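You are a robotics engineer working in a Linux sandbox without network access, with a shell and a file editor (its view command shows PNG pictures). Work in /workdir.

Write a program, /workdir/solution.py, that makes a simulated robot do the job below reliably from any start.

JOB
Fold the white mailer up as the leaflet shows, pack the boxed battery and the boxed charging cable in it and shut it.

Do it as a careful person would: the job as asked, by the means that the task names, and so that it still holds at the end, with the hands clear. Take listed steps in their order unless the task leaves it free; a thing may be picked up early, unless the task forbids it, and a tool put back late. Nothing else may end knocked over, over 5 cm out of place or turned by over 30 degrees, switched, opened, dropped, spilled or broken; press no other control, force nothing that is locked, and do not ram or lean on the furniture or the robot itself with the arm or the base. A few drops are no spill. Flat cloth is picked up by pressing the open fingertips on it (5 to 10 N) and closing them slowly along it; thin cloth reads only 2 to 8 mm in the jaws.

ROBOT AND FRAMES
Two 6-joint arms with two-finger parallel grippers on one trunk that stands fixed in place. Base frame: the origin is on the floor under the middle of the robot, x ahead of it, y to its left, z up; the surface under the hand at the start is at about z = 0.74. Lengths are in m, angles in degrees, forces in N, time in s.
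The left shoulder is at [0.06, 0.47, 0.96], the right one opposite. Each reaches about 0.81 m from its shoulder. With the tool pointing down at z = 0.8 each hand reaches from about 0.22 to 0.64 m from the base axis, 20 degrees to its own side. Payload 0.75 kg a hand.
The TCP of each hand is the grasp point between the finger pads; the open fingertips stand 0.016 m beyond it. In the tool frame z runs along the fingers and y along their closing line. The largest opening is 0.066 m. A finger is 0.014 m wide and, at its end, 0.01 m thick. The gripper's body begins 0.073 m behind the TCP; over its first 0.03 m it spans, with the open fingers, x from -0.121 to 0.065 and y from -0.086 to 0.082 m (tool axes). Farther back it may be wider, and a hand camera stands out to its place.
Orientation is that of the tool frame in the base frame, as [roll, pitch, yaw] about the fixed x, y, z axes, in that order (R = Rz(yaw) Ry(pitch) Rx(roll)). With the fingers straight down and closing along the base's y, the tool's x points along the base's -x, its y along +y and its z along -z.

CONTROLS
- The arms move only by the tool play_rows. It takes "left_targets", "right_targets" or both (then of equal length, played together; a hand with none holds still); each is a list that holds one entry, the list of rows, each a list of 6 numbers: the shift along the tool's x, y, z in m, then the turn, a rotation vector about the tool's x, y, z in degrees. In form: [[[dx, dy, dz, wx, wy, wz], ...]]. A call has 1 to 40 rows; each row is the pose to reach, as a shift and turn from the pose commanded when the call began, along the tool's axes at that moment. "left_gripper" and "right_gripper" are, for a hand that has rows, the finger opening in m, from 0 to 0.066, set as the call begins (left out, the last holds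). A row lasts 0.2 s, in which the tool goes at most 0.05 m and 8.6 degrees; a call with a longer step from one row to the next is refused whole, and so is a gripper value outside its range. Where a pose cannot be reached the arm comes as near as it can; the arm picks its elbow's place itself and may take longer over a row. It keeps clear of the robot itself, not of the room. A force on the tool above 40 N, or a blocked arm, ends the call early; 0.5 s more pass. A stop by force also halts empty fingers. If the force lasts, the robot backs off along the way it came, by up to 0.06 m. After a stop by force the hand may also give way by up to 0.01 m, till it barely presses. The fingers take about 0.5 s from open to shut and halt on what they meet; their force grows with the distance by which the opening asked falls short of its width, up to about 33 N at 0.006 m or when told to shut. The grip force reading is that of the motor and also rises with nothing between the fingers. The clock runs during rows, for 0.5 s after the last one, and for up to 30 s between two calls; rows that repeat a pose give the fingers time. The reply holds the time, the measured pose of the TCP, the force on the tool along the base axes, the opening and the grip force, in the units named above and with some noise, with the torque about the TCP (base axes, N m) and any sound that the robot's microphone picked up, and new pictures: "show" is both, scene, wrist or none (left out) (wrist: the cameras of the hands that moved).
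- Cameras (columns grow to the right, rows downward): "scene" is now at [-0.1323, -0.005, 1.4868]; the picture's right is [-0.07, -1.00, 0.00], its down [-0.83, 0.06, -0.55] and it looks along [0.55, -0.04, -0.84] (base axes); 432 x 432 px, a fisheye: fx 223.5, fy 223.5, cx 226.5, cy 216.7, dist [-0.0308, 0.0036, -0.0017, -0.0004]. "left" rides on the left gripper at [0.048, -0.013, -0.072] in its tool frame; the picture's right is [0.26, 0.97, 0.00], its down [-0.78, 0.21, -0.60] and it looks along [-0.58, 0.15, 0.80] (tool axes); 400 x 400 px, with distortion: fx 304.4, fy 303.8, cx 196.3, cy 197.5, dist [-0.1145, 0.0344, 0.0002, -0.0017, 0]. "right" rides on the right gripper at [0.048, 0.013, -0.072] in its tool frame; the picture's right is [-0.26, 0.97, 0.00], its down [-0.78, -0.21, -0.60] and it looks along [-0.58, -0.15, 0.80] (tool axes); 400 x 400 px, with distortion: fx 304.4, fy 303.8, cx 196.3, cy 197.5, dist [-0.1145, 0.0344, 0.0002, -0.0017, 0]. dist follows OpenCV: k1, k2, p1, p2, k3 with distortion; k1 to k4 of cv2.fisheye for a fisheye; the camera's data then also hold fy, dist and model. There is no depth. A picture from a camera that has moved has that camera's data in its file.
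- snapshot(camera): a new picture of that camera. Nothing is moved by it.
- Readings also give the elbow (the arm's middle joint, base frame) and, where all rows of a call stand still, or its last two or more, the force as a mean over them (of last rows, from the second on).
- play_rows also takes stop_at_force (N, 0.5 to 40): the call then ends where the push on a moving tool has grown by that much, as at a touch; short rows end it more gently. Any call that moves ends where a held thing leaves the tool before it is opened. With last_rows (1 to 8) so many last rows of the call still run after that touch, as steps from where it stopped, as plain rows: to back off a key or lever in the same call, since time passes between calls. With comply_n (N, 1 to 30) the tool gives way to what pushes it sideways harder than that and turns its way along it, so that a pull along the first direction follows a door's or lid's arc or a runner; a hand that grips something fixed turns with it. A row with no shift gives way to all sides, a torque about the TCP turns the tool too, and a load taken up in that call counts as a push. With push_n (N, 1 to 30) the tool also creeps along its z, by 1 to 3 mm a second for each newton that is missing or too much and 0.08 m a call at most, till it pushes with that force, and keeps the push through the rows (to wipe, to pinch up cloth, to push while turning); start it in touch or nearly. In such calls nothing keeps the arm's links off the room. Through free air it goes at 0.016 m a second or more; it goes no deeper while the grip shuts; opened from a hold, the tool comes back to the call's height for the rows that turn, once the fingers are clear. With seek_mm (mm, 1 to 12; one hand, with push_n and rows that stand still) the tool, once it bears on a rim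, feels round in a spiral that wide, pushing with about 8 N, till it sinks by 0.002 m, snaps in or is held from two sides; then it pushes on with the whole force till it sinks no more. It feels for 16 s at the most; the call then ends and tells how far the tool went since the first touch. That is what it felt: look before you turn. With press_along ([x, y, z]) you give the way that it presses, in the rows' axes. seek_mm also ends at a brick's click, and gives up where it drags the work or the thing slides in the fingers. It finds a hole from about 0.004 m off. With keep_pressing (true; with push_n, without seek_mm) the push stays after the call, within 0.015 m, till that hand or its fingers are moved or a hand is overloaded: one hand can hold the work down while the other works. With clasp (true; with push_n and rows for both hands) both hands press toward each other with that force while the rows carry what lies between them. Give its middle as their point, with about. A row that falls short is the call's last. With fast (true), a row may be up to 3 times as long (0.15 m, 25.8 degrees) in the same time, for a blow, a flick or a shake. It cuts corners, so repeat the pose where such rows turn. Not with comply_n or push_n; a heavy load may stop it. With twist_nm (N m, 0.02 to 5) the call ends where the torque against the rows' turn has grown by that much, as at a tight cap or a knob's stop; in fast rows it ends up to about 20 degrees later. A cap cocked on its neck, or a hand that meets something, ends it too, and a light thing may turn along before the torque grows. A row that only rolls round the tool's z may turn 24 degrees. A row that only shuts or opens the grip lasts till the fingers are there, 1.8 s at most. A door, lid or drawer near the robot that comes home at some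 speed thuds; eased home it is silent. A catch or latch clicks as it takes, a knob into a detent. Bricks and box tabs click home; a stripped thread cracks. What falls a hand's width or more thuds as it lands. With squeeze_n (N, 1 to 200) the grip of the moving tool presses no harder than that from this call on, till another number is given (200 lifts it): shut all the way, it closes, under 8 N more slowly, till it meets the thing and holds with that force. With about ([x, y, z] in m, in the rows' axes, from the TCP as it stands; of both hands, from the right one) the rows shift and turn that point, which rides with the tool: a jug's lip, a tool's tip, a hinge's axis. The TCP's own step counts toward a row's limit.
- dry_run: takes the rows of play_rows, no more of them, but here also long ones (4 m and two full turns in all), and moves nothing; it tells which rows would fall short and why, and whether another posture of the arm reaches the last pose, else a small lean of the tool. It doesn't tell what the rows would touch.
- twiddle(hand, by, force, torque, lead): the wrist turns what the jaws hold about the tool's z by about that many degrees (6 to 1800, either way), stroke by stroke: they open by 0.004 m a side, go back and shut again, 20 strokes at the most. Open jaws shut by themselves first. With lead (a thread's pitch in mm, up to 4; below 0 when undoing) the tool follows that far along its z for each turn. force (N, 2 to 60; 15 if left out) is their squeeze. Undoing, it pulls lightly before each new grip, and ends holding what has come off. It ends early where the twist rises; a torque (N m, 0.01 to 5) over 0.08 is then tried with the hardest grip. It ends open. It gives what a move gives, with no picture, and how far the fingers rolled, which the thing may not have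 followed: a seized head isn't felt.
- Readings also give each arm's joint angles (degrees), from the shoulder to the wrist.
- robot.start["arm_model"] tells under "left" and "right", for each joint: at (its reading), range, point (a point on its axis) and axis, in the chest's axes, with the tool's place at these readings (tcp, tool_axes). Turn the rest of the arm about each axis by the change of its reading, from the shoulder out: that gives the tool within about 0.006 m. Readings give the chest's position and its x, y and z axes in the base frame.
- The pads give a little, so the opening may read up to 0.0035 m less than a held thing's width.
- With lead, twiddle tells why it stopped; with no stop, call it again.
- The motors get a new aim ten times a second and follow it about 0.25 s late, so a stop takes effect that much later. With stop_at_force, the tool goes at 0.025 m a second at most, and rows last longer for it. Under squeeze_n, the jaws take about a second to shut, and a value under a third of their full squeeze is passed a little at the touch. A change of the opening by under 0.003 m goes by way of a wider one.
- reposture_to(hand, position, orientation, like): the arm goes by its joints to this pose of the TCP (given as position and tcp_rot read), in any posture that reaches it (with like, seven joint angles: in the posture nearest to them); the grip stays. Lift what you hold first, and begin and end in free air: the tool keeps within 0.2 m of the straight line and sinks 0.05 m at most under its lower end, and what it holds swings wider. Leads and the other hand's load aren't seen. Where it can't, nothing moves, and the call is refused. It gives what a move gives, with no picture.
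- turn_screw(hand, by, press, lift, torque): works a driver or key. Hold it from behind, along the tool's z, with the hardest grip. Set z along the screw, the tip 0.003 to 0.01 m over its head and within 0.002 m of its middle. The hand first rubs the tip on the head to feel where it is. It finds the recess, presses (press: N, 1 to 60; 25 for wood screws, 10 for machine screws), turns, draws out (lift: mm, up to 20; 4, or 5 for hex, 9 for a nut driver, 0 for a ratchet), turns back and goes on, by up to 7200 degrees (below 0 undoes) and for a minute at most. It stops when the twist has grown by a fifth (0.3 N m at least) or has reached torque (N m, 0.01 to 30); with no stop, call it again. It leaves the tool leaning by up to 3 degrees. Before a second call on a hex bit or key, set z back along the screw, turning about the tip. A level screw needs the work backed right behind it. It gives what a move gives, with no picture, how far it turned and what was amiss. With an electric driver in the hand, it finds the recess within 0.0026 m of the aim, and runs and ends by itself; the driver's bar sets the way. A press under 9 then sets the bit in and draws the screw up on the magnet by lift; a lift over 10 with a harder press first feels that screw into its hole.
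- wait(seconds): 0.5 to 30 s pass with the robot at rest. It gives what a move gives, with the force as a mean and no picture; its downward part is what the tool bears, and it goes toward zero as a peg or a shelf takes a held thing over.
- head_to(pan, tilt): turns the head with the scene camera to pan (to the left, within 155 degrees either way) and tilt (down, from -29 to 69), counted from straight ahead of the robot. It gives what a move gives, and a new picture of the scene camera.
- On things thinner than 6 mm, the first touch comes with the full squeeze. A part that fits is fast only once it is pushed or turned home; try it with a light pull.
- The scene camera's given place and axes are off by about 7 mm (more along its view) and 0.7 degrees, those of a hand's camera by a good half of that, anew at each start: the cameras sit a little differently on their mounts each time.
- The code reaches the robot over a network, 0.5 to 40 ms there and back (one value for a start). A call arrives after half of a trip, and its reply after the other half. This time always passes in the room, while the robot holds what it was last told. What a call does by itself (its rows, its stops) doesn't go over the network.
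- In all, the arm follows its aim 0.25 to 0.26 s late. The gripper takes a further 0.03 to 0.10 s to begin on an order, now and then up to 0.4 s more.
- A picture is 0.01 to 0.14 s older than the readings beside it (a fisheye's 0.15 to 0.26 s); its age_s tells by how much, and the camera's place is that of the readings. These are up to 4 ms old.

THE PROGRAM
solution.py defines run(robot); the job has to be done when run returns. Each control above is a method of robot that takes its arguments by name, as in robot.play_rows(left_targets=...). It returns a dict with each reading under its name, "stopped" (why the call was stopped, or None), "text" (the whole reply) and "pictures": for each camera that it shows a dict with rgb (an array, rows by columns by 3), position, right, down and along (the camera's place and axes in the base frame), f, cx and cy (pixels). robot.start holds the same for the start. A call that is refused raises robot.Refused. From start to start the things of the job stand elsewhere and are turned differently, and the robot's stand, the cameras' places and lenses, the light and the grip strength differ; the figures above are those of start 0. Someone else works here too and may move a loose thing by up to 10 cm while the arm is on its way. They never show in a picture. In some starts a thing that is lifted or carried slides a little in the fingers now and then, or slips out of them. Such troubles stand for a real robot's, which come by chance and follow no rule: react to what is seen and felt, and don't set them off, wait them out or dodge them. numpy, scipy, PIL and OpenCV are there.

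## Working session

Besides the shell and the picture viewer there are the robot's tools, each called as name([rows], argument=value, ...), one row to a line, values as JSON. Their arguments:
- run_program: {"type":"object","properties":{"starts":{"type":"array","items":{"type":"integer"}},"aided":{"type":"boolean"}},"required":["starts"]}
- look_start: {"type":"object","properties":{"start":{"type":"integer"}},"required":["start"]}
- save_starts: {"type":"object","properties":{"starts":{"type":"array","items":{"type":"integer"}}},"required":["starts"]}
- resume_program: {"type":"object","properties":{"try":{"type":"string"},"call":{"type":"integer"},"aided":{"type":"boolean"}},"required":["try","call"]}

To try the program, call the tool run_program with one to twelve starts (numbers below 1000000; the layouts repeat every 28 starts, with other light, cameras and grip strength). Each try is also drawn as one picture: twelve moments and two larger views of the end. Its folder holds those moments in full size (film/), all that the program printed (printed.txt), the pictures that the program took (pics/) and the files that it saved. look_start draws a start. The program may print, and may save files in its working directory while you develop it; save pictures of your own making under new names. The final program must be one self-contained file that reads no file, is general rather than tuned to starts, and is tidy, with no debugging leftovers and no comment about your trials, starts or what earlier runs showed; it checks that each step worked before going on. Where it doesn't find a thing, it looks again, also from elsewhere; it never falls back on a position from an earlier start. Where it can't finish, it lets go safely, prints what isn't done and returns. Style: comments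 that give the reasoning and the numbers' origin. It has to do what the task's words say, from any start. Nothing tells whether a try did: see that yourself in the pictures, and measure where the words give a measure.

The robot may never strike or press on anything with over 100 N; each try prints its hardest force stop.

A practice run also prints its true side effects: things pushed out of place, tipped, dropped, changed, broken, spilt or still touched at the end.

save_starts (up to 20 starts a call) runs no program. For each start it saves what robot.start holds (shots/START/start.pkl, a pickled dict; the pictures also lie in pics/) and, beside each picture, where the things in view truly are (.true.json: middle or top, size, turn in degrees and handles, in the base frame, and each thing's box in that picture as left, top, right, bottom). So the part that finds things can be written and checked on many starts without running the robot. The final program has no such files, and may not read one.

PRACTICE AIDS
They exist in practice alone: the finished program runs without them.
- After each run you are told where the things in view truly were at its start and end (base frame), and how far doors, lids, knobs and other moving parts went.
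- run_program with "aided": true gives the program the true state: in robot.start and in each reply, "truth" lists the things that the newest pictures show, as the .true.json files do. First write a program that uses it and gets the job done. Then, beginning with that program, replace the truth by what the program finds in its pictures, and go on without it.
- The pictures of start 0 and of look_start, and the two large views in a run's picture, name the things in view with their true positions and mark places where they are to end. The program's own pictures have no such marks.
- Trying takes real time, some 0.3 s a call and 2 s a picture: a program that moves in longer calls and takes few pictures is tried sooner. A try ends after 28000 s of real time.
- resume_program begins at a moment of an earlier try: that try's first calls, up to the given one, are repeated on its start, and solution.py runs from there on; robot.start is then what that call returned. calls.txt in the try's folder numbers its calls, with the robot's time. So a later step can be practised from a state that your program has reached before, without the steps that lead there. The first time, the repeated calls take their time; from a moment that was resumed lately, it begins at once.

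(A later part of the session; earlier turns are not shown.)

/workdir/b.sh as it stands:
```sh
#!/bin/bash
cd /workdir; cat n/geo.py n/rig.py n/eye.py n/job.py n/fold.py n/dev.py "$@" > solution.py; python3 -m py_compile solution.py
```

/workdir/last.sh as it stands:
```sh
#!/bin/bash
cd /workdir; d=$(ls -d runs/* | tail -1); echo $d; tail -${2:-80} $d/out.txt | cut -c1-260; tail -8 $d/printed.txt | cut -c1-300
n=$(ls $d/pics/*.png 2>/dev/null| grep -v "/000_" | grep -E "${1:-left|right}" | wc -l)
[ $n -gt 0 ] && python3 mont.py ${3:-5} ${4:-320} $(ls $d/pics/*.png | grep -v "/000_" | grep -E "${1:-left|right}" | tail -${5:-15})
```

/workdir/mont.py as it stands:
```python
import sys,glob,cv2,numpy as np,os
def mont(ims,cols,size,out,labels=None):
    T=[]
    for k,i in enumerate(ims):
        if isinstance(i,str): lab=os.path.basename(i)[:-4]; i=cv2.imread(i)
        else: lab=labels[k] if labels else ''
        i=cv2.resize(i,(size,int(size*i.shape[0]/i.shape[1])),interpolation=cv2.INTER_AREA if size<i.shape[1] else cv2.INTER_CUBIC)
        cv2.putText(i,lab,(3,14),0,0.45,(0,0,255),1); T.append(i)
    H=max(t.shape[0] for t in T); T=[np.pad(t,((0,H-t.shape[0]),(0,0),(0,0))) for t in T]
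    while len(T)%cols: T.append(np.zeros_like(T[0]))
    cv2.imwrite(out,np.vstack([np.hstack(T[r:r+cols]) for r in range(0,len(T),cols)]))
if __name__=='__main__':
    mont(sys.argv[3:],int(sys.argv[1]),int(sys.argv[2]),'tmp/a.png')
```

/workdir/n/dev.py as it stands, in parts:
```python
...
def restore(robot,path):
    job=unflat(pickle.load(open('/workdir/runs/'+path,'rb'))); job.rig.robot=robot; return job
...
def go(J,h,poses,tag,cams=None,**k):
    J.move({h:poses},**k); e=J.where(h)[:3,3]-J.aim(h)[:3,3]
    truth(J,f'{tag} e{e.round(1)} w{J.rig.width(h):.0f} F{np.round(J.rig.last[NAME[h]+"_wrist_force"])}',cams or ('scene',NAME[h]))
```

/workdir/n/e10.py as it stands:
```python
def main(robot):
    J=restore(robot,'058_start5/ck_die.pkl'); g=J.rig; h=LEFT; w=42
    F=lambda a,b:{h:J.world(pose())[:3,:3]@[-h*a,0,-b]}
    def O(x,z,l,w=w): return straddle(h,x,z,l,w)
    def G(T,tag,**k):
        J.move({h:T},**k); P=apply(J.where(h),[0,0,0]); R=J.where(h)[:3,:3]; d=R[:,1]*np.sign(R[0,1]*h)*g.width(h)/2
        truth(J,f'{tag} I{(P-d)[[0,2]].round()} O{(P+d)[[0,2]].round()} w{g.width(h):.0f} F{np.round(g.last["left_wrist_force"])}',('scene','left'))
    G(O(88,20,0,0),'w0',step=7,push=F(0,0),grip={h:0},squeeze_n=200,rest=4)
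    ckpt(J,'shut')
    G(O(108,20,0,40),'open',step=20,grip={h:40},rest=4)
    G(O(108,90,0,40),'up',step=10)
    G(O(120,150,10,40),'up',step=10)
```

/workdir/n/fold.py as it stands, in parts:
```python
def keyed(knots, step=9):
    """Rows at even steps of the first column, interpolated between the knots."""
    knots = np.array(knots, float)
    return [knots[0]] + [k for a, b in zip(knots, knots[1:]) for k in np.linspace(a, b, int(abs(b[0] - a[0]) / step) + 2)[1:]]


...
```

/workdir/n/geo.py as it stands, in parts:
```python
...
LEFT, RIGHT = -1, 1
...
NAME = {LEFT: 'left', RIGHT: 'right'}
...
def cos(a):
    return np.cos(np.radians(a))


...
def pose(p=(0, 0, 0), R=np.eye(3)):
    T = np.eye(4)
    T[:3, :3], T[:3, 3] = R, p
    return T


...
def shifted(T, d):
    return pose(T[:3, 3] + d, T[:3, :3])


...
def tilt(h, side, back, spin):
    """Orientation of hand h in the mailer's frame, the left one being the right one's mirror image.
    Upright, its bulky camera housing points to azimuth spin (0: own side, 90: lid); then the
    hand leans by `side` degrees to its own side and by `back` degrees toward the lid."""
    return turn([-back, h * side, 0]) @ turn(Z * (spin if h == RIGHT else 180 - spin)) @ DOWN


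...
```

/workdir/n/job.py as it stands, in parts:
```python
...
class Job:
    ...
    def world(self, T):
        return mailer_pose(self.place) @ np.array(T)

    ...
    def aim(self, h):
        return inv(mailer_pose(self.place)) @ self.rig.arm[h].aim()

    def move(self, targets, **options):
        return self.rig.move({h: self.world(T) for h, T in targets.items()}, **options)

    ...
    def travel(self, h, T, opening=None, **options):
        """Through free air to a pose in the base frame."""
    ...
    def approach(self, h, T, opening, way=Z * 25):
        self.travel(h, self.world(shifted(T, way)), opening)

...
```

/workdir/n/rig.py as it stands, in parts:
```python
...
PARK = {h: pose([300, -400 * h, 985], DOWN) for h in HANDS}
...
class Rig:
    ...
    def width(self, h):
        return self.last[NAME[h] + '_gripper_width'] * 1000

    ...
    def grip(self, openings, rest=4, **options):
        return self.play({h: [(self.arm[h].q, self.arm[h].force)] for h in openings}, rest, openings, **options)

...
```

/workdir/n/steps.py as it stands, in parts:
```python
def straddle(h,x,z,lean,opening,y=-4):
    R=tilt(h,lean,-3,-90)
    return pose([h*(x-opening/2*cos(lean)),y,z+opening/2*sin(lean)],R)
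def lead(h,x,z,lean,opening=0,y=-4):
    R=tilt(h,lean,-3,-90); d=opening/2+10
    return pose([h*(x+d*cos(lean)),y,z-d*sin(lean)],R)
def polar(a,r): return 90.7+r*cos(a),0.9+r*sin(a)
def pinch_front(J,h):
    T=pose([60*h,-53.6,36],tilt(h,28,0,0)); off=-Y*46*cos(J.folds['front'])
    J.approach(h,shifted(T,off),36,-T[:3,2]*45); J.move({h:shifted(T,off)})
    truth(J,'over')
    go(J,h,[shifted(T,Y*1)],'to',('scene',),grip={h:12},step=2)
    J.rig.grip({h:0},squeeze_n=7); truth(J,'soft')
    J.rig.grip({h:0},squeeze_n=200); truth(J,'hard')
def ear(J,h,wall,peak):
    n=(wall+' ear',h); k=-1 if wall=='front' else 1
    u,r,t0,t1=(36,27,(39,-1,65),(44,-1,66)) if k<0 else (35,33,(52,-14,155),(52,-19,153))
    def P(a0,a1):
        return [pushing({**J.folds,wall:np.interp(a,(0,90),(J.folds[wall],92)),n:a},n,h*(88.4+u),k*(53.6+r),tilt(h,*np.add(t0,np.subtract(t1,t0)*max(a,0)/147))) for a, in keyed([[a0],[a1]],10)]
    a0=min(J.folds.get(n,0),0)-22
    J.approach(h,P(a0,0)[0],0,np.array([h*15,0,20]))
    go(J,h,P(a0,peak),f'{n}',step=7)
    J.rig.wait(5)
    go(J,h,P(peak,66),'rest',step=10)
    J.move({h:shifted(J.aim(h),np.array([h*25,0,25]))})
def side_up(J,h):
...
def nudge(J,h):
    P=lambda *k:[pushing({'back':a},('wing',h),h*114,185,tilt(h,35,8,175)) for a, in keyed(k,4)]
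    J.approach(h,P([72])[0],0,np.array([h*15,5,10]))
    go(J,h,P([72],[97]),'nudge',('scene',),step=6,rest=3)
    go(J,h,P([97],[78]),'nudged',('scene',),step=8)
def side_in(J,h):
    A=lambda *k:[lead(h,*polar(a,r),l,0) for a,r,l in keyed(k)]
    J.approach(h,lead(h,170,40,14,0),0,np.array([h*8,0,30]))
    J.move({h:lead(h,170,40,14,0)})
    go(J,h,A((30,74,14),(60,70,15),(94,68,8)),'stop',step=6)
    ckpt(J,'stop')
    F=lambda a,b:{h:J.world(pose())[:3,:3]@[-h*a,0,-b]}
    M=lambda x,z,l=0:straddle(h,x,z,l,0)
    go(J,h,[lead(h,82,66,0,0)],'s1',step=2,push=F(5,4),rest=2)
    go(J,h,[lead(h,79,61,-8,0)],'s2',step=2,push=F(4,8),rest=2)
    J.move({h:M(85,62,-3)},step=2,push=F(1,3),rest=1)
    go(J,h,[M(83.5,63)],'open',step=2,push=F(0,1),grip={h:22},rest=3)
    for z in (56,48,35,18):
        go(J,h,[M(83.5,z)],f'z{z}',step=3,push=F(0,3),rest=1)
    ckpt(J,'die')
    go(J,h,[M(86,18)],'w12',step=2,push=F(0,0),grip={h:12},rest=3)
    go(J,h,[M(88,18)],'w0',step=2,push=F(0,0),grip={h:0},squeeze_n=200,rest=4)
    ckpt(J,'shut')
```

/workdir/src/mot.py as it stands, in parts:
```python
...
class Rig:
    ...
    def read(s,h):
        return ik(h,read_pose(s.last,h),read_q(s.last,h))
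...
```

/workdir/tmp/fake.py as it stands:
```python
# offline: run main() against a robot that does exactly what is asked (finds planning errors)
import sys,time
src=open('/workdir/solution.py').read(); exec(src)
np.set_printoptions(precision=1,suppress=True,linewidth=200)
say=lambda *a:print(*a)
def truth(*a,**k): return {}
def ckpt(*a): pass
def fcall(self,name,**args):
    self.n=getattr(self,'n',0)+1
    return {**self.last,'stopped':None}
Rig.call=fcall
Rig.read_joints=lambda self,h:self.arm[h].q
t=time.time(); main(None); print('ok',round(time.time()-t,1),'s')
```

resume_program(try="runs/058_start5", call=198, aided=true)

```text
start 5: the program ran to its end; ended at 396 s after 12 calls; force stops 0; side effects: spares box front is still touched; picture: runs/059_start5/film.png
truly, at the start (base frame, m): white mailer middle [0.304, -0.008, 0.741], turned -81.0 degrees; boxed battery middle [0.323, -0.343, 0.748], turned 127.0 degrees; white mailer inside top [0.308, -0.008, 0.742], turned -81.0 degrees; boxed charging cable middle [0.296, 0.302, 0.749], turned 161.0 degrees; white mailer right outer wall middle [0.321, -0.127, 0.741], turned to -0.0 degrees (shut 90.0, open 0.0); white mailer right wall top middle [0.326, -0.158, 0.741], turned to 0.0 degrees (shut 90.0, open 0.0); white mailer right inner wall middle [0.331, -0.188, 0.741], turned to 0.0 degrees (shut 90.0, open 0.0); white mailer right back ear middle [0.4, -0.107, 0.741], turned to 0.0 degrees (shut 90.0, open 0.0); white mailer right front ear middle [0.24, -0.131, 0.741], turned to -0.0 degrees (shut 90.0, open 0.0); white mailer back wall middle [0.385, 0.004, 0.741], turned to -0.0 degrees (shut 90.0, open 0.0); white mailer front wall middle [0.222, -0.02, 0.741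], turned to 0.0 degrees (shut 90.0, open 0.0); white mailer right lid wing middle [0.483, -0.087, 0.741], turned to 0.0 degrees (shut 90.0, open 0.0); white mailer left back ear middle [0.367, 0.114, 0.741], turned to 0.0 degrees (shut 90.0, open 0.0); white mailer left outer wall middle [0.286, 0.111, 0.741], turned to -0.0 degrees (shut 90.0, open 0.0); white mailer left wall top middle [0.281, 0.141, 0.741], turned to 0.0 degrees (shut 90.0, open 0.0); white mailer left inner wall middle [0.277, 0.172, 0.741], turned to 0.0 degrees (shut 90.0, open 0.0)
truly, at the end (base frame, m): white mailer middle [0.338, -0.002, 0.741], turned -86.0 degrees; boxed battery middle [0.323, -0.343, 0.748], turned 127.0 degrees; white mailer inside top [0.342, -0.001, 0.742], turned -86.0 degrees; boxed charging cable middle [0.296, 0.302, 0.749], turned 161.0 degrees; white mailer right front ear middle [0.292, -0.117, 0.768], turned to -0.0 degrees (shut 90.0, open 0.0); white mailer front wall middle [0.285, -0.005, 0.77], turned to 89.5 degrees (shut 90.0, open 0.0); white mailer left lid wing middle [0.389, 0.105, 0.853], turned to 1.2 degrees (shut 90.0, open 0.0); white mailer right outer wall middle [0.346, -0.121, 0.741], turned to 0.3 degrees (shut 90.0, open 0.0); white mailer left inner wall middle [0.332, 0.097, 0.801], turned to 56.4 degrees (shut 90.0, open 0.0); white mailer right wall top middle [0.348, -0.153, 0.741], turned to -0.6 degrees (shut 90.0, open 0.0); white mailer left wall top middle [0.331, 0.125, 0.789], turned to 53.9 degrees (shut 90.0, open 0.0); white mailer tuck flap middle [0.399, 0.001, 0.93], turned to -0.0 degrees (shut 90.0, open 0.0); white mailer back wall middle [0.393, 0.002, 0.77], turned to 87.5 degrees (shut 90.0, open 0.0); white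 mailer right lid wing middle [0.403, -0.102, 0.853], turned to 0.1 degrees (shut 90.0, open 0.0); white mailer lid middle [0.396, 0.002, 0.852], turned to 0.8 degrees (shut 90.0, open 0.0); white mailer right inner wall middle [0.35, -0.183, 0.741], turned to 0.5 degrees (shut 90.0, open 0.0)
truly, parts that move: white mailer right outer wall turns from 90 (shut) to 0 (open) degrees: -0 at the start, -0 to 0.3 on the way, 0.3 at the end; white mailer right wall top turns from 90 (shut) to 0 (open) degrees: 0 at the start, -0.6 to 0 on the way, -0.6 at the end; white mailer right inner wall turns from 90 (shut) to 0 (open) degrees: 0 at the start, 0 to 0.6 on the way, 0.5 at the end; white mailer right back ear turns from 90 (shut) to 0 (open) degrees: 0 at the start, 0 to 0 on the way, 0 at the end; white mailer right front ear turns from 90 (shut) to 0 (open) degrees: -0 at the start, -0 to -0 on the way, -0 at the end; white mailer back wall turns from 90 (shut) to 0 (open) degrees: -0 at the start, -0 to 88.8 on the way, 87.5 at the end; white mailer front wall turns from 90 (shut) to 0 (open) degrees: 0 at the start, 0 to 90.1 on the way, 89.5 at the end; white mailer right lid wing turns from 90 (shut) to 0 (open) degrees: 0 at the start, 0 to 0.1 on the way, 0.1 at the end
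```

```bash
cd /workdir && ./last.sh 'left' 40 4 400 8
```

```text
runs/059_start5
T 201 w0 I[-81.  24.] O[-87.  23.] w6 F[-7.  8.  4.] moved [-1.7 -3.7  0.2] front=90 back=88 Lo=90 Lt=73 Li=108
CKPT shut call 201 t 389.9
T 204 open I[-68.  21.] O[-108.   21.] w40 F[-8. 14.  3.] moved [-0.4  0.2 -0.1] Lo=88 Li=84
T 207 up I[-67.  90.] O[-107.   90.] w40 F[-2.  2. -9.] moved [-0.1  0.3  0.2] Lo=51 Lt=54 Li=56
T 210 up I[-80. 158.] O[-120.  151.] w40 F[ 10. -14.  -1.] moved [-0.1 -0.2  0.4] Lw=1
```

```bash
cd /workdir && export OMP_NUM_THREADS=1 && python3 - <<'EOF'
s=open('n/e10.py').read()
a=s.index("    G(O(88,20,0,0)")
s=s[:a]+"""    for w in (30,22,18,14.5,11,7.5):
        try: G(O(91,22,0,w),f'w{w}',step=7,push=F(0,0),grip={h:w},rest=4)
        except Failed: truth(J,f'stop w{g.width(h)}',('left',))
        if w==11: ckpt(J,'w11')
    G(O(108,20,0,40),'open',step=20,grip={h:40},rest=4)
"""
open('n/e10.py','w').write(s)
EOF
./b.sh n/steps.py n/e10.py && python3 tmp/fake.py
```

```text
ok 0.1 s
```

resume_program(try="runs/058_start5", call=198, aided=true)

```text
start 5: the program ran to its end; ended at 400 s after 20 calls; force stops 0; side effects: spares box front is still touched; spares box left dust is still touched; spares box left inner is still touched; picture: runs/060_start5/film.png
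truly, at the start (base frame, m): white mailer middle [0.304, -0.008, 0.741], turned -81.0 degrees; boxed battery middle [0.323, -0.343, 0.748], turned 127.0 degrees; white mailer inside top [0.308, -0.008, 0.742], turned -81.0 degrees; boxed charging cable middle [0.296, 0.302, 0.749], turned 161.0 degrees; white mailer right outer wall middle [0.321, -0.127, 0.741], turned to -0.0 degrees (shut 90.0, open 0.0); white mailer right wall top middle [0.326, -0.158, 0.741], turned to 0.0 degrees (shut 90.0, open 0.0); white mailer right inner wall middle [0.331, -0.188, 0.741], turned to 0.0 degrees (shut 90.0, open 0.0); white mailer right back ear middle [0.4, -0.107, 0.741], turned to 0.0 degrees (shut 90.0, open 0.0); white mailer right front ear middle [0.24, -0.131, 0.741], turned to -0.0 degrees (shut 90.0, open 0.0); white mailer back wall middle [0.385, 0.004, 0.741], turned to -0.0 degrees (shut 90.0, open 0.0); white mailer front wall middle [0.222, -0.02, 0.741], turned to 0.0 degrees (shut 90.0, open 0.0); white mailer right lid wing middle [0.483, -0.087, 0.741], turned to 0.0 degrees (shut 90.0, open 0.0); white mailer left back ear middle [0.367, 0.114, 0.741], turned to 0.0 degrees (shut 90.0, open 0.0); white mailer left outer wall middle [0.286, 0.111, 0.741], turned to -0.0 degrees (shut 90.0, open 0.0); white mailer left wall top middle [0.281, 0.141, 0.741], turned to 0.0 degrees (shut 90.0, open 0.0); white mailer left inner wall middle [0.277, 0.172, 0.741], turned to 0.0 degrees (shut 90.0, open 0.0)
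truly, at the end (base frame, m): white mailer middle [0.342, 0.0, 0.743], turned -87.0 degrees; boxed battery middle [0.323, -0.343, 0.748], turned 127.0 degrees; white mailer inside top [0.346, 0.0, 0.744], turned -87.0 degrees; boxed charging cable middle [0.296, 0.302, 0.749], turned 161.0 degrees; white mailer left inner wall middle [0.339, 0.07, 0.781], turned to 56.9 degrees (shut 90.0, open 0.0); white mailer left outer wall middle [0.338, 0.091, 0.775], turned to 88.3 degrees (shut 90.0, open 0.0); white mailer left wall top middle [0.338, 0.088, 0.804], turned to 87.7 degrees (shut 90.0, open 0.0); white mailer right front ear middle [0.294, -0.115, 0.768], turned to -0.0 degrees (shut 90.0, open 0.0); white mailer front wall middle [0.289, -0.003, 0.772], turned to 89.9 degrees (shut 90.0, open 0.0); white mailer right outer wall middle [0.348, -0.12, 0.741], turned to 1.6 degrees (shut 90.0, open 0.0); white mailer back wall middle [0.398, 0.002, 0.772], turned to 85.7 degrees (shut 90.0, open 0.0); white mailer lid middle [0.403, 0.0, 0.854], turned to 0.7 degrees (shut 90.0, open 0.0); white mailer right lid wing middle [0.408, -0.104, 0.852], turned to 0.1 degrees (shut 90.0, open 0.0); white mailer right inner wall middle [0.351, -0.182, 0.741], turned to 0.5 degrees (shut 90.0, open 0.0); white mailer tuck flap middle [0.408, -0.002, 0.932], turned to -0.0 degrees (shut 90.0, open 0.0); mailer leaflet middle [0.766, 0.013, 0.873], turned -90.0 degrees
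truly, parts that move: white mailer right outer wall turns from 90 (shut) to 0 (open) degrees: -0 at the start, -0 to 1.7 on the way, 1.6 at the end; white mailer right wall top turns from 90 (shut) to 0 (open) degrees: 0 at the start, 0 to 0 on the way, 0 at the end; white mailer right inner wall turns from 90 (shut) to 0 (open) degrees: 0 at the start, 0 to 0.5 on the way, 0.5 at the end; white mailer right back ear turns from 90 (shut) to 0 (open) degrees: 0 at the start, 0 to 0 on the way, 0 at the end; white mailer right front ear turns from 90 (shut) to 0 (open) degrees: -0 at the start, -0 to -0 on the way, -0 at the end; white mailer back wall turns from 90 (shut) to 0 (open) degrees: -0 at the start, -0 to 88.8 on the way, 85.7 at the end; white mailer front wall turns from 90 (shut) to 0 (open) degrees: 0 at the start, 0 to 90.2 on the way, 89.9 at the end; white mailer right lid wing turns from 90 (shut) to 0 (open) degrees: 0 at the start, 0 to 0.1 on the way, 0.1 at the end
```

```bash
cd /workdir && ./last.sh 'left' 40 3 400 6
```

```text
runs/060_start5
call 199 ['stopped in row 5 (left hand): the held thing left the tool; the commanded pose is now the measured one']
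T 200 stop w32.800000000000004 moved [-0.1 -0.3 -0.1] front=90 back=89 Lo=88 Lt=89 Li=57
T 203 w22 I[-67.  30.] O[-89.  30.] w22 F[  8. -10.  -7.] moved [ 1.5 -1.6 -0.4] tilt 2 Lo=90 Lt=93 Li=62 Ro=2
T 206 w18 I[-71.  31.] O[-89.  31.] w18 F[-6. 12. -3.] moved [ 1.2 -1.4 -0.6] tilt 2 Lt=97
T 209 w14.5 I[-74.  31.] O[-90.  31.] w15 F[-12.  18.   3.] moved [ 1.1 -0.6 -0.4] tilt 2 Lt=98 Li=65
T 212 w11 I[-76.  31.] O[-90.  31.] w14 F[-0.  2.  4.] moved [ 0.8 -0.6 -0.6] tilt 2 Lo=89 Lt=97 Li=68
CKPT w11 call 212 t 396.8
T 215 w7.5 I[-76.  31.] O[-90.  31.] w14 F[-1. -1.  2.] moved [-0.  -0.3 -0. ] tilt 2 Lt=96 Li=69
T 218 open I[-63.  30.] O[-103.   29.] w40 F[ 1. -3.  5.] moved [-3.2  2.5  1.5] tilt 2 back=86 Lo=88 Lt=88 Li=57
```

View /workdir/tmp/a.png

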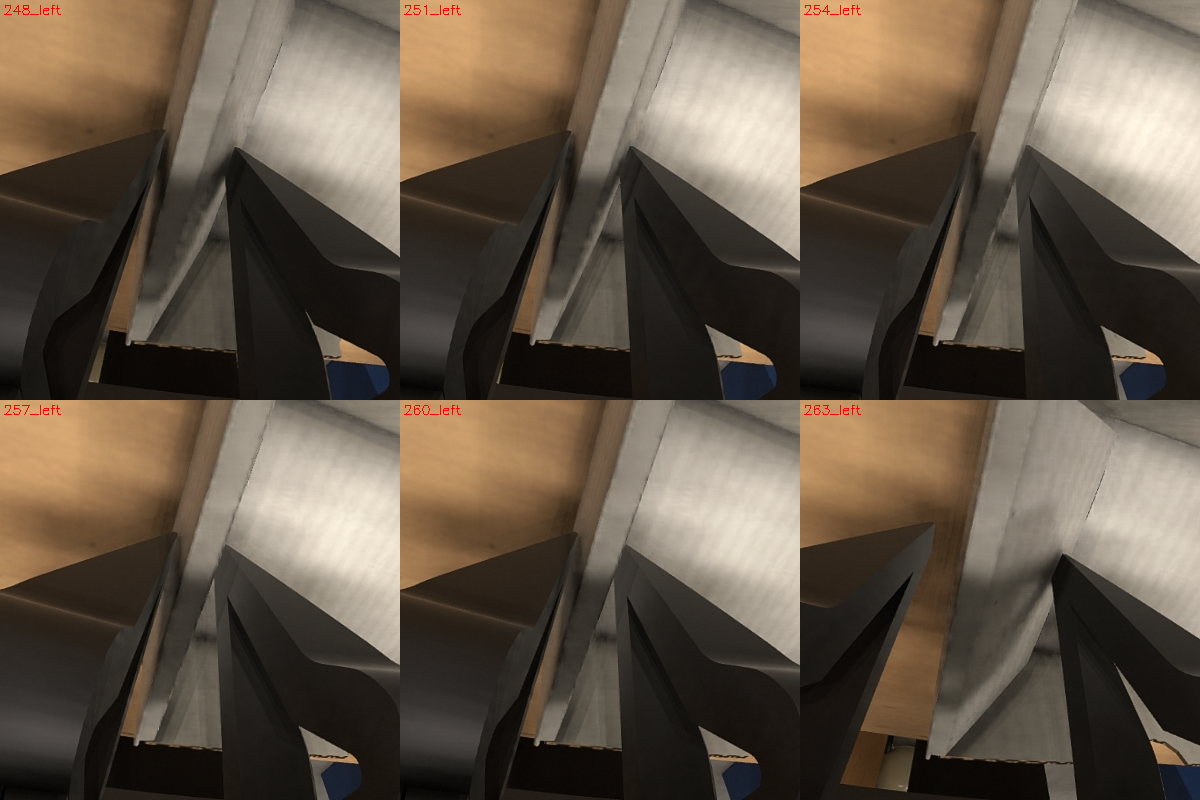

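```bash
cd /workdir && ls runs/024_start5/pics | head -40 | tr '\n' ' '; python3 - <<'EOF'
import cv2,glob
fs=sorted(glob.glob('runs/057_start5/pics/*left.png')); 
a=cv2.imread(sorted(glob.glob('runs/051_start5/pics/*left.png'))[5]); b=cv2.imread(sorted(glob.glob('runs/059_start5/pics/*left.png'))[-1])
c=cv2.imread(sorted(glob.glob('runs/024_start5/pics/*left.png'))[2]); d=cv2.imread(sorted(glob.glob('runs/024_start5/pics/*left.png'))[4])
import numpy as np
cv2.imwrite('tmp/a.png',cv2.resize(np.vstack([np.hstack([a,b]),np.hstack([c,d])]),None,fx=1.4,fy=1.4,interpolation=cv2.INTER_CUBIC))
EOF
```

```text
000_left.json 000_left.png 000_right.json 000_right.png 000_scene.json 000_scene.png 003_scene.json 003_scene.png 004_left.json 004_left.png 006_left.json 006_left.png 007_left.json 007_left.png 009_left.json 009_left.png 010_left.json 010_left.png 012_left.json 012_left.png 015_right.json 015_right.png 017_right.json 017_right.png 019_right.json 019_right.png 020_right.json 020_right.png 022_right.json 022_right.png 023_right.json 023_right.png 027_scene.json 027_scene.png 042_scene.json 042_scene.png 056_scene.json 056_scene.png 067_left.json 067_left.png 
```

View /workdir/tmp/a.png

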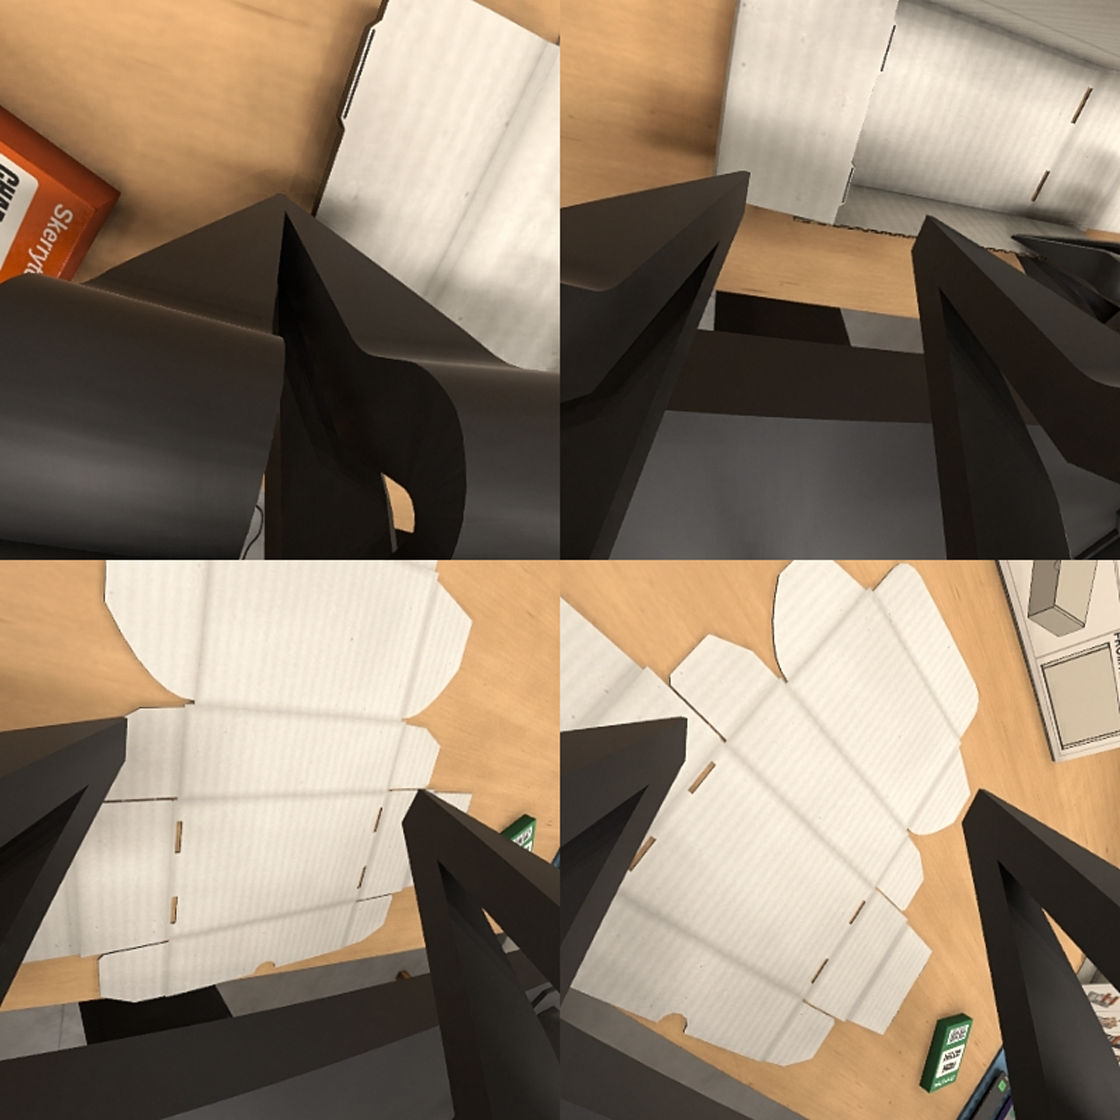

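```bash
cd /workdir && export OMP_NUM_THREADS=1 && python3 - <<'EOF'
s=open('n/e10.py').read()
a=s.index("    for w in (30")
s=s[:a].replace("058_start5/ck_die","059_start5/ck_shut")+"""    def H(*a,**k):
        try: G(*a,**k)
        except Failed: truth(J,f'stop w{g.width(h)}',('left',))
    H(O(86,22,0,0),'centre',step=2,rest=2)
    H(O(86,22,0,0),'sq3',grip={h:0},squeeze_n=3,rest=6)
    H(O(86,22,0,0),'down',push=F(0,4),rest=3)
    H(O(86,22,0,0),'w6',push=F(0,4),grip={h:6},squeeze_n=200,rest=4)
    H(O(86,16,0,0),'w6 down',push=F(0,4),step=1,rest=2)
    H(O(86,12,0,0),'w9',push=F(0,0),grip={h:9},step=1,rest=2)
    H(O(86,12,0,0),'w14',grip={h:14},rest=4)
    H(O(86,12,0,0),'w40',grip={h:40},rest=4)
"""
open('n/e10.py','w').write(s)
EOF
./b.sh n/steps.py n/e10.py && python3 tmp/fake.py
```

```text
ok 0.1 s
```

resume_program(try="runs/059_start5", call=201, aided=true)

```text
start 5: the program ran to its end; ended at 406 s after 24 calls; force stops 0; side effects: spares box front is still touched; picture: runs/061_start5/film.png
truly, at the start (base frame, m): white mailer middle [0.304, -0.008, 0.741], turned -81.0 degrees; boxed battery middle [0.323, -0.343, 0.748], turned 127.0 degrees; white mailer inside top [0.308, -0.008, 0.742], turned -81.0 degrees; boxed charging cable middle [0.296, 0.302, 0.749], turned 161.0 degrees; white mailer right outer wall middle [0.321, -0.127, 0.741], turned to -0.0 degrees (shut 90.0, open 0.0); white mailer right wall top middle [0.326, -0.158, 0.741], turned to 0.0 degrees (shut 90.0, open 0.0); white mailer right inner wall middle [0.331, -0.188, 0.741], turned to 0.0 degrees (shut 90.0, open 0.0); white mailer right back ear middle [0.4, -0.107, 0.741], turned to 0.0 degrees (shut 90.0, open 0.0); white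 mailer right front ear middle [0.24, -0.131, 0.741], turned to -0.0 degrees (shut 90.0, open 0.0); white mailer back wall middle [0.385, 0.004, 0.741], turned to -0.0 degrees (shut 90.0, open 0.0); white mailer front wall middle [0.222, -0.02, 0.741], turned to 0.0 degrees (shut 90.0, open 0.0); white mailer right lid wing middle [0.483, -0.087, 0.741], turned to 0.0 degrees (shut 90.0, open 0.0); white mailer left back ear middle [0.367, 0.114, 0.741], turned to 0.0 degrees (shut 90.0, open 0.0); white mailer left outer wall middle [0.286, 0.111, 0.741], turned to -0.0 degrees (shut 90.0, open 0.0); white mailer left wall top middle [0.281, 0.141, 0.741], turned to 0.0 degrees (shut 90.0, open 0.0); white mailer left inner wall middle [0.277, 0.172, 0.741], turned to 0.0 degrees (shut 90.0, open 0.0)
truly, at the end (base frame, m): white mailer middle [0.339, -0.003, 0.741], turned -87.0 degrees; boxed battery middle [0.323, -0.343, 0.748], turned 127.0 degrees; white mailer inside top [0.343, -0.002, 0.742], turned -87.0 degrees; boxed charging cable middle [0.296, 0.302, 0.749], turned 161.0 degrees; white mailer left inner wall middle [0.334, 0.084, 0.771], turned to 92.9 degrees (shut 90.0, open 0.0); white mailer left outer wall middle [0.334, 0.088, 0.77], turned to 89.6 degrees (shut 90.0, open 0.0); white mailer left wall top middle [0.334, 0.086, 0.799], turned to 87.5 degrees (shut 90.0, open 0.0); white mailer right front ear middle [0.292, -0.117, 0.768], turned to -0.0 degrees (shut 90.0, open 0.0); white mailer front wall middle [0.285, -0.006, 0.77], turned to 89.8 degrees (shut 90.0, open 0.0); white mailer right outer wall middle [0.346, -0.122, 0.741], turned to 0.1 degrees (shut 90.0, open 0.0); white mailer back wall middle [0.393, 0.001, 0.77],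 turned to 87.8 degrees (shut 90.0, open 0.0); white mailer right lid wing middle [0.402, -0.103, 0.853], turned to 0.1 degrees (shut 90.0, open 0.0); white mailer lid middle [0.396, 0.001, 0.851], turned to 0.8 degrees (shut 90.0, open 0.0); white mailer right inner wall middle [0.349, -0.184, 0.741], turned to 0.5 degrees (shut 90.0, open 0.0); white mailer tuck flap middle [0.398, 0.001, 0.93], turned to -0.0 degrees (shut 90.0, open 0.0); mailer leaflet middle [0.766, 0.013, 0.873], turned -90.0 degrees
truly, parts that move: white mailer right outer wall turns from 90 (shut) to 0 (open) degrees: -0 at the start, -0 to 0.1 on the way, 0.1 at the end; white mailer right wall top turns from 90 (shut) to 0 (open) degrees: 0 at the start, 0 to 0 on the way, 0 at the end; white mailer right inner wall turns from 90 (shut) to 0 (open) degrees: 0 at the start, 0 to 0.5 on the way, 0.5 at the end; white mailer right back ear turns from 90 (shut) to 0 (open) degrees: 0 at the start, 0 to 0 on the way, 0 at the end; white mailer right front ear turns from 90 (shut) to 0 (open) degrees: -0 at the start, -0 to -0 on the way, -0 at the end; white mailer back wall turns from 90 (shut) to 0 (open) degrees: -0 at the start, -0 to 88.8 on the way, 87.8 at the end; white mailer front wall turns from 90 (shut) to 0 (open) degrees: 0 at the start, 0 to 90.1 on the way, 89.8 at the end; white mailer right lid wing turns from 90 (shut) to 0 (open) degrees: 0 at the start, 0 to 0.1 on the way, 0.1 at the end
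```

```bash
cd /workdir && ./last.sh 'left' 40 3 400 6
```

```text
runs/061_start5
T 204 centre I[-85.  23.] O[-90.  23.] w6 F[-8. 16.  6.] moved [-0.  -0.1  0. ] front=90 back=88 Lo=90 Lt=73 Li=108
T 207 sq3 I[-84.  23.] O[-90.  23.] w6 F[-4.  7.  7.] moved [ 0.  -0.6  0. ] Lt=74 Li=106
call 208 ['heard: click, click']
T 210 down I[-84.  22.] O[-91.  22.] w7 F[ 4. -3. 10.] moved [ 0. -0.  0.] Lt=87 Li=93
T 213 w6 I[-84.  22.] O[-91.  22.] w7 F[-1.  4. -1.] moved [-0.1  0.  -0. ] 
T 216 w6 down I[-84.  15.] O[-91.  15.] w7 F[ 4. -4. 10.] moved [-0.1 -0.   0. ] 
T 219 w9 I[-81.  13.] O[-91.  13.] w10 F[-2.  5.  6.] moved [ 0.3 -0.   0. ] 
T 222 w14 I[-78.  12.] O[-93.  12.] w14 F[-7. 10.  4.] moved [-0.  0. -0.] Lo=90
T 225 w40 I[-65.  13.] O[-106.   13.] w41 F[ 1. -1.  0.] moved [ 0. -0.  0.] 
```

```bash
cd /workdir && export OMP_NUM_THREADS=1
python3 - <<'EOF'
s=open('n/steps.py').read()
a=s.index("def side_in")
s=s[:a]+'''def inward(J,h,a,b): return {h:J.world(pose())[:3,:3]@[-h*a,0,-b]}
def stroke(J,h):
    A=lambda *k:[lead(h,*polar(a,r),l,0) for a,r,l in keyed(k)]
    J.approach(h,lead(h,170,40,14,0),0,np.array([h*8,0,30]))
    J.move({h:lead(h,170,40,14,0)})
    go(J,h,A((30,74,14),(60,70,15),(94,68,8)),'stop',step=6)
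    go(J,h,[lead(h,82,66,0)],'s1',step=2,push=inward(J,h,5,4),rest=2)
    go(J,h,[lead(h,79,61,-8)],'s2',step=2,push=inward(J,h,4,8),rest=2)
    go(J,h,[lead(h,79,60,-8)],'s3',step=2,push=inward(J,h,2,10),rest=20)
    J.move({h:lead(h,79,61,-5)},push={h:0*Z})
    go(J,h,[lead(h,95,75,0),lead(h,120,105,10)],'free',step=6)
def roll_in(J,h):
    g=J.rig; w=42
    go(J,h,[lead(h,122,88,19,w)],'open',grip={h:w},step=8,rest=2)
    go(J,h,[lead(h,*polar(a,r),19,w) for a,r in keyed([(66,76),(80,69),(115,66)])],'arc',step=5)
    go(J,h,[straddle(h,91,40,15,w)],'d',step=3,push=inward(J,h,2,0))
    go(J,h,[straddle(h,91,19,3,w)],'e',step=3,push=inward(J,h,2,0))
    go(J,h,[straddle(h,88,18,0,0)],'centre',step=4,push={h:0*Z})
    ckpt(J,f'centre{h}')
    g.grip({h:0},squeeze_n=200); truth(J,f'shut {g.width(h)}',(NAME[h],))
    g.grip({h:0},rest=6,squeeze_n=3); truth(J,f'eased {g.width(h)}',(NAME[h],))
    go(J,h,[straddle(h,88,14,0,0)],'down',push=inward(J,h,0,4),step=1,rest=3)
    g.grip({h:24},squeeze_n=200)
    go(J,h,[straddle(h,88,20,0,0),straddle(h,88,85,0,0)],'up',push={h:0*Z})
def unpinch(J,h):
    J.rig.grip({h:24}); T=J.aim(h); J.move({h:shifted(T,-T[:3,2]*50)})
'''
a=s.index("def pinch_front"); b=s.index("def ear(")
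s=s[:a]+'''def pinch_front(J,h,x=60,z=36,lean=28):
    T=pose([x*h,-53.6,z],tilt(h,lean,0,0)); off=-Y*46*cos(J.folds['front'])
    J.approach(h,shifted(T,off),30,-T[:3,2]*45); J.move({h:shifted(T,off)})
    J.rig.grip({h:0},squeeze_n=200)
    go(J,h,[T],'pinched',('scene',NAME[-h]),step=2)
'''+s[b:]
open('n/steps.py','w').write(s)
EOF
cat > n/e9.py <<'EOF'
def main(robot):
    J=restore(robot,'051_start5/ck_ears.pkl'); g=J.rig; h=LEFT
    side_up(J,h)
    J.folds.update({('outer',h):44,('inner',h):32})
    nudge(J,h)
    stroke(J,h); roll_in(J,h)
    J.folds.update({(k,h):90 for k in ('outer','top','inner','front ear','back ear')})
    unpinch(J,RIGHT); truth(J,'unpinched')
    J.travel(RIGHT,PARK[RIGHT])
    ckpt(J,'left')
    pinch_front(J,LEFT,48,38,28); h=RIGHT
    ear(J,h,'back',140); ear(J,h,'front',135)
    ckpt(J,'ears')
    side_up(J,h)
    J.folds.update({('outer',h):44,('inner',h):32})
    stroke(J,h); roll_in(J,h)
    J.folds.update({(k,h):90 for k in ('outer','top','inner','front ear','back ear')})
    unpinch(J,LEFT); truth(J,'unpinched')
    ckpt(J,'tray')
EOF
./b.sh n/steps.py n/e9.py && python3 tmp/fake.py
```

```text
catch ('inner', -1) 5.0 [ 7.   0.  -5.1]
catch ('inner', 1) 5.0 [-7.   0.  -4.9]
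HANDS 199 18
HANDS 200 17
HANDS 206 15
HANDS 207 17
ok 5.8 s
```

resume_program(try="runs/051_start5", call=135, aided=true)

```text
start 5: the program ran to its end; ended at 542 s after 161 calls; force stops 0; side effects: none; picture: runs/062_start5/film.png
truly, at the start (base frame, m): white mailer middle [0.304, -0.008, 0.741], turned -81.0 degrees; boxed battery middle [0.323, -0.343, 0.748], turned 127.0 degrees; white mailer inside top [0.308, -0.008, 0.742], turned -81.0 degrees; boxed charging cable middle [0.296, 0.302, 0.749], turned 161.0 degrees; white mailer right outer wall middle [0.321, -0.127, 0.741], turned to -0.0 degrees (shut 90.0, open 0.0); white mailer right wall top middle [0.326, -0.158, 0.741], turned to 0.0 degrees (shut 90.0, open 0.0); white mailer right inner wall middle [0.331, -0.188, 0.741], turned to 0.0 degrees (shut 90.0, open 0.0); white mailer right back ear middle [0.4, -0.107, 0.741], turned to 0.0 degrees (shut 90.0, open 0.0); white mailer right front ear middle [0.24, -0.131, 0.741], turned to -0.0 degrees (shut 90.0, open 0.0); white mailer back wall middle [0.385, 0.004, 0.741], turned to -0.0 degrees (shut 90.0, open 0.0); white mailer front wall middle [0.222, -0.02, 0.741], turned to 0.0 degrees (shut 90.0, open 0.0); white mailer right lid wing middle [0.483, -0.087, 0.741], turned to 0.0 degrees (shut 90.0, open 0.0); white mailer left back ear middle [0.367, 0.114, 0.741], turned to 0.0 degrees (shut 90.0, open 0.0); white mailer left outer wall middle [0.286, 0.111, 0.741], turned to -0.0 degrees (shut 90.0, open 0.0); white mailer left wall top middle [0.281, 0.141, 0.741], turned to 0.0 degrees (shut 90.0, open 0.0); white mailer left inner wall middle [0.277, 0.172, 0.741], turned to 0.0 degrees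 (shut 90.0, open 0.0)
truly, at the end (base frame, m): white mailer middle [0.333, 0.0, 0.741], turned -88.0 degrees; boxed battery middle [0.323, -0.343, 0.748], turned 127.0 degrees; white mailer inside top [0.337, 0.0, 0.742], turned -88.0 degrees; boxed charging cable middle [0.296, 0.302, 0.749], turned 161.0 degrees; white mailer left wall top middle [0.33, 0.088, 0.799], turned to 88.6 degrees (shut 90.0, open 0.0); white mailer left front ear middle [0.301, 0.087, 0.768], turned to 89.5 degrees (shut 90.0, open 0.0); white mailer right front ear middle [0.304, -0.101, 0.768], turned to 60.0 degrees (shut 90.0, open 0.0); white mailer right back ear middle [0.37, -0.095, 0.77], turned to 72.2 degrees (shut 90.0, open 0.0); white mailer left inner wall middle [0.33, 0.086, 0.771], turned to 90.7 degrees (shut 90.0, open 0.0); white mailer left outer wall middle [0.33, 0.091, 0.77], turned to 89.5 degrees (shut 90.0, open 0.0); white mailer front wall middle [0.28, -0.002, 0.77], turned to 91.2 degrees (shut 90.0, open 0.0); white mailer right outer wall middle [0.337, -0.12, 0.741], turned to 0.1 degrees (shut 90.0, open 0.0); white mailer lid middle [0.395, 0.002, 0.851], turned to 0.2 degrees (shut 90.0, open 0.0); white mailer left lid wing middle [0.392, 0.106, 0.852], turned to 1.2 degrees (shut 90.0, open 0.0); white mailer right wall top middle [0.338, -0.152, 0.741], turned to -1.2 degrees (shut 90.0, open 0.0); white mailer right inner wall middle [0.339, -0.18, 0.753], turned to 26.5 degrees (shut 90.0, open 0.0)
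truly, parts that move: white mailer right outer wall turns from 90 (shut) to 0 (open) degrees: -0 at the start, -0 to 0.4 on the way, 0.1 at the end; white mailer right wall top turns from 90 (shut) to 0 (open) degrees: 0 at the start, -1.2 to 14.4 on the way, -1.2 at the end; white mailer right inner wall turns from 90 (shut) to 0 (open) degrees: 0 at the start, 0 to 48.2 on the way, 26.5 at the end; white mailer right back ear turns from 90 (shut) to 0 (open) degrees: 0 at the start, -10.2 to 129.1 on the way, 72.2 at the end; white mailer right front ear turns from 90 (shut) to 0 (open) degrees: -0 at the start, -0 to 129 on the way, 60 at the end; white mailer back wall turns from 90 (shut) to 0 (open) degrees: -0 at the start, -0 to 91.9 on the way, 85.4 at the end; white mailer front wall turns from 90 (shut) to 0 (open) degrees: 0 at the start, 0 to 91.3 on the way, 91.2 at the end; white mailer right lid wing turns from 90 (shut) to 0 (open) degrees: 0 at the start, 0 to 0.1 on the way, 0 at the end
```

```bash
cd /workdir && ./last.sh 'left' 70 3 400 6 | sed -E 's/ e\[[^]]*\]//; s/F\[[^]]*\]//'
```

```text
runs/062_start5
catch ('inner', -1) 2.6 [ 1.6  0.2 -1.4]
T 140 pass1 moved [-0.4 -0.5  0.6] front=90 back=83 Lfe=77 Lt=14 Li=22
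T 142 pass2 moved [-0.7 -0.3  0.6] Lt=-0 Li=6
T 145 62 w0  moved [-0.2 -0.7  0. ] Lbe=82 Lt=15 Li=47
T 148 up w0  moved [1.4 0.3 0.2] front=87 back=82 Lfe=89 Lbe=88 Lo=83 Lt=12 Li=60
T 152 back w0  moved [-0.4  0.1  0.5] Lfe=85 Lo=44 Lt=1 Li=33
T 155 nudge w0  moved [-1.6  0.9  0.4] front=89 back=92 lid=4 Lw=5 Lo=42
T 157 nudged w0  moved [-0.4  0.   0.4] back=89 lid=2 Lw=2
T 162 stop w0  moved [-0.1  0.4 -0. ] back=87 Lfe=89 Lo=88 Lt=3 Li=38
T 165 s1 w0  moved [-0.7  0.   0.4] Lo=90 Lt=17 Li=62
T 168 s2 w0  moved [-0. -0. -0.] Lo=90 Lt=83 Li=40
T 171 s3 w0  moved [-0.3  0.6 -0. ] Lo=88 Lt=96 Li=30
T 175 free w0  moved [-0.  0. -0.] Lbe=84 Lo=50 Lt=54 Li=34
T 178 open w42  moved [ 0.  -0.2 -0.1] 
T 181 arc w42  moved [-0.1  0.1  0.1] back=86 Lbe=88 Lo=77 Lt=69 Li=40
T 184 d w43  moved [ 0.2 -0.3 -0.4] Lo=90 Lt=63 Li=38
T 187 e w42  moved [ 0.2 -0.5 -0.4] Lt=83 Li=49
T 190 centre w42  moved [ 0.  -0.1  0.3] Lo=89 Lt=91 Li=65
CKPT centre-1 call 190 t 378.3
T 192 shut 5.8 moved [0.3 1.7 0.2] Lo=90 Lt=74 Li=106
T 194 eased 6.3 moved [ 0. -0.  0.] 
call 195 ['heard: click, click']
T 197 down w6  moved [-0.2 -0.   0.1] Lt=89 Li=91
T 201 up w24  moved [-0.1  0.1 -0. ] 
T 204 unpinched moved [-6.4 -3.2 -3. ] lid=0
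CKPT left call 205 t 396.7
T 213 pinched w2  moved [-0.   0.   0.9] Rbe=-10
T 218 ('back ear', 1) w0  moved [ 1.1 -1.  -0.3] Lbe=89 Rbe=128
T 222 rest w0  moved [0.6 0.1 0.5] Rbe=75
T 227 ('front ear', 1) w0  moved [0.6 0.2 0.1] Rfe=129
T 231 rest w0  moved [ 0.2 -0.2 -0.2] Rfe=75
CKPT ears call 232 t 459.0
catch ('inner', 1) 1.8 [ 2.   0.8 -1.1]
T 237 pass1 moved [-0.2  0.1  0.2] front=90 Rt=14 Ri=24
T 239 pass2 moved [-0.2 -0.2  0.2] Rt=-0 Ri=7
T 242 62 w0  moved [0.2 0.6 0.4] Rt=14 Ri=48
T 245 up w0  moved [ 0.3 -0.2 -0.1] Rt=-1 Ri=27
T 249 back w0  moved [ 0.1 -0.2 -0.1] 
T 254 stop w0  moved [-0.1 -0.1  0. ] 
T 257 s1 w0  moved [-0.  0. -0.] 
HANDS 258 19
T 260 s2 w0  moved [ 0. -0.  0.] 
HANDS 261 19
T 263 s3 w0  moved [-0.2  0.  -0.1] Lt=89 Rfe=65
T 267 free w0  moved [ 0.1 -0.1 -0.1] 
T 270 open w41  moved [ 0. -0. -0.] 
T 273 arc w41  moved [ 0.  -0.2  0.1] 
T 276 d w41  moved [-0.3 -0.2 -0. ] Rfe=81
HANDS 277 17
T 279 e w41  moved [-2.7 -0.4 -0.6] front=91 Rfe=82
HANDS 280 19
T 282 centre w41  moved [-0.1 -0.1  0.3] tilt 1 Rfe=56 Rbe=72
CKPT centre1 call 282 t 528.5
T 284 shut 0.2 moved [ 0.  -0.  -0.3] tilt 1 Rfe=64
T 286 eased 0.2 moved [ 0.3  0.  -0. ] tilt 1 
T 289 down w0  moved [-0.3  0.4  0.5] 
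T 293 up w24  moved [-0.  -0.3 -0.1] tilt 1 Rfe=60
T 296 unpinched moved [0.  0.2 0.1] 
CKPT tray call 296 t 542.3
```

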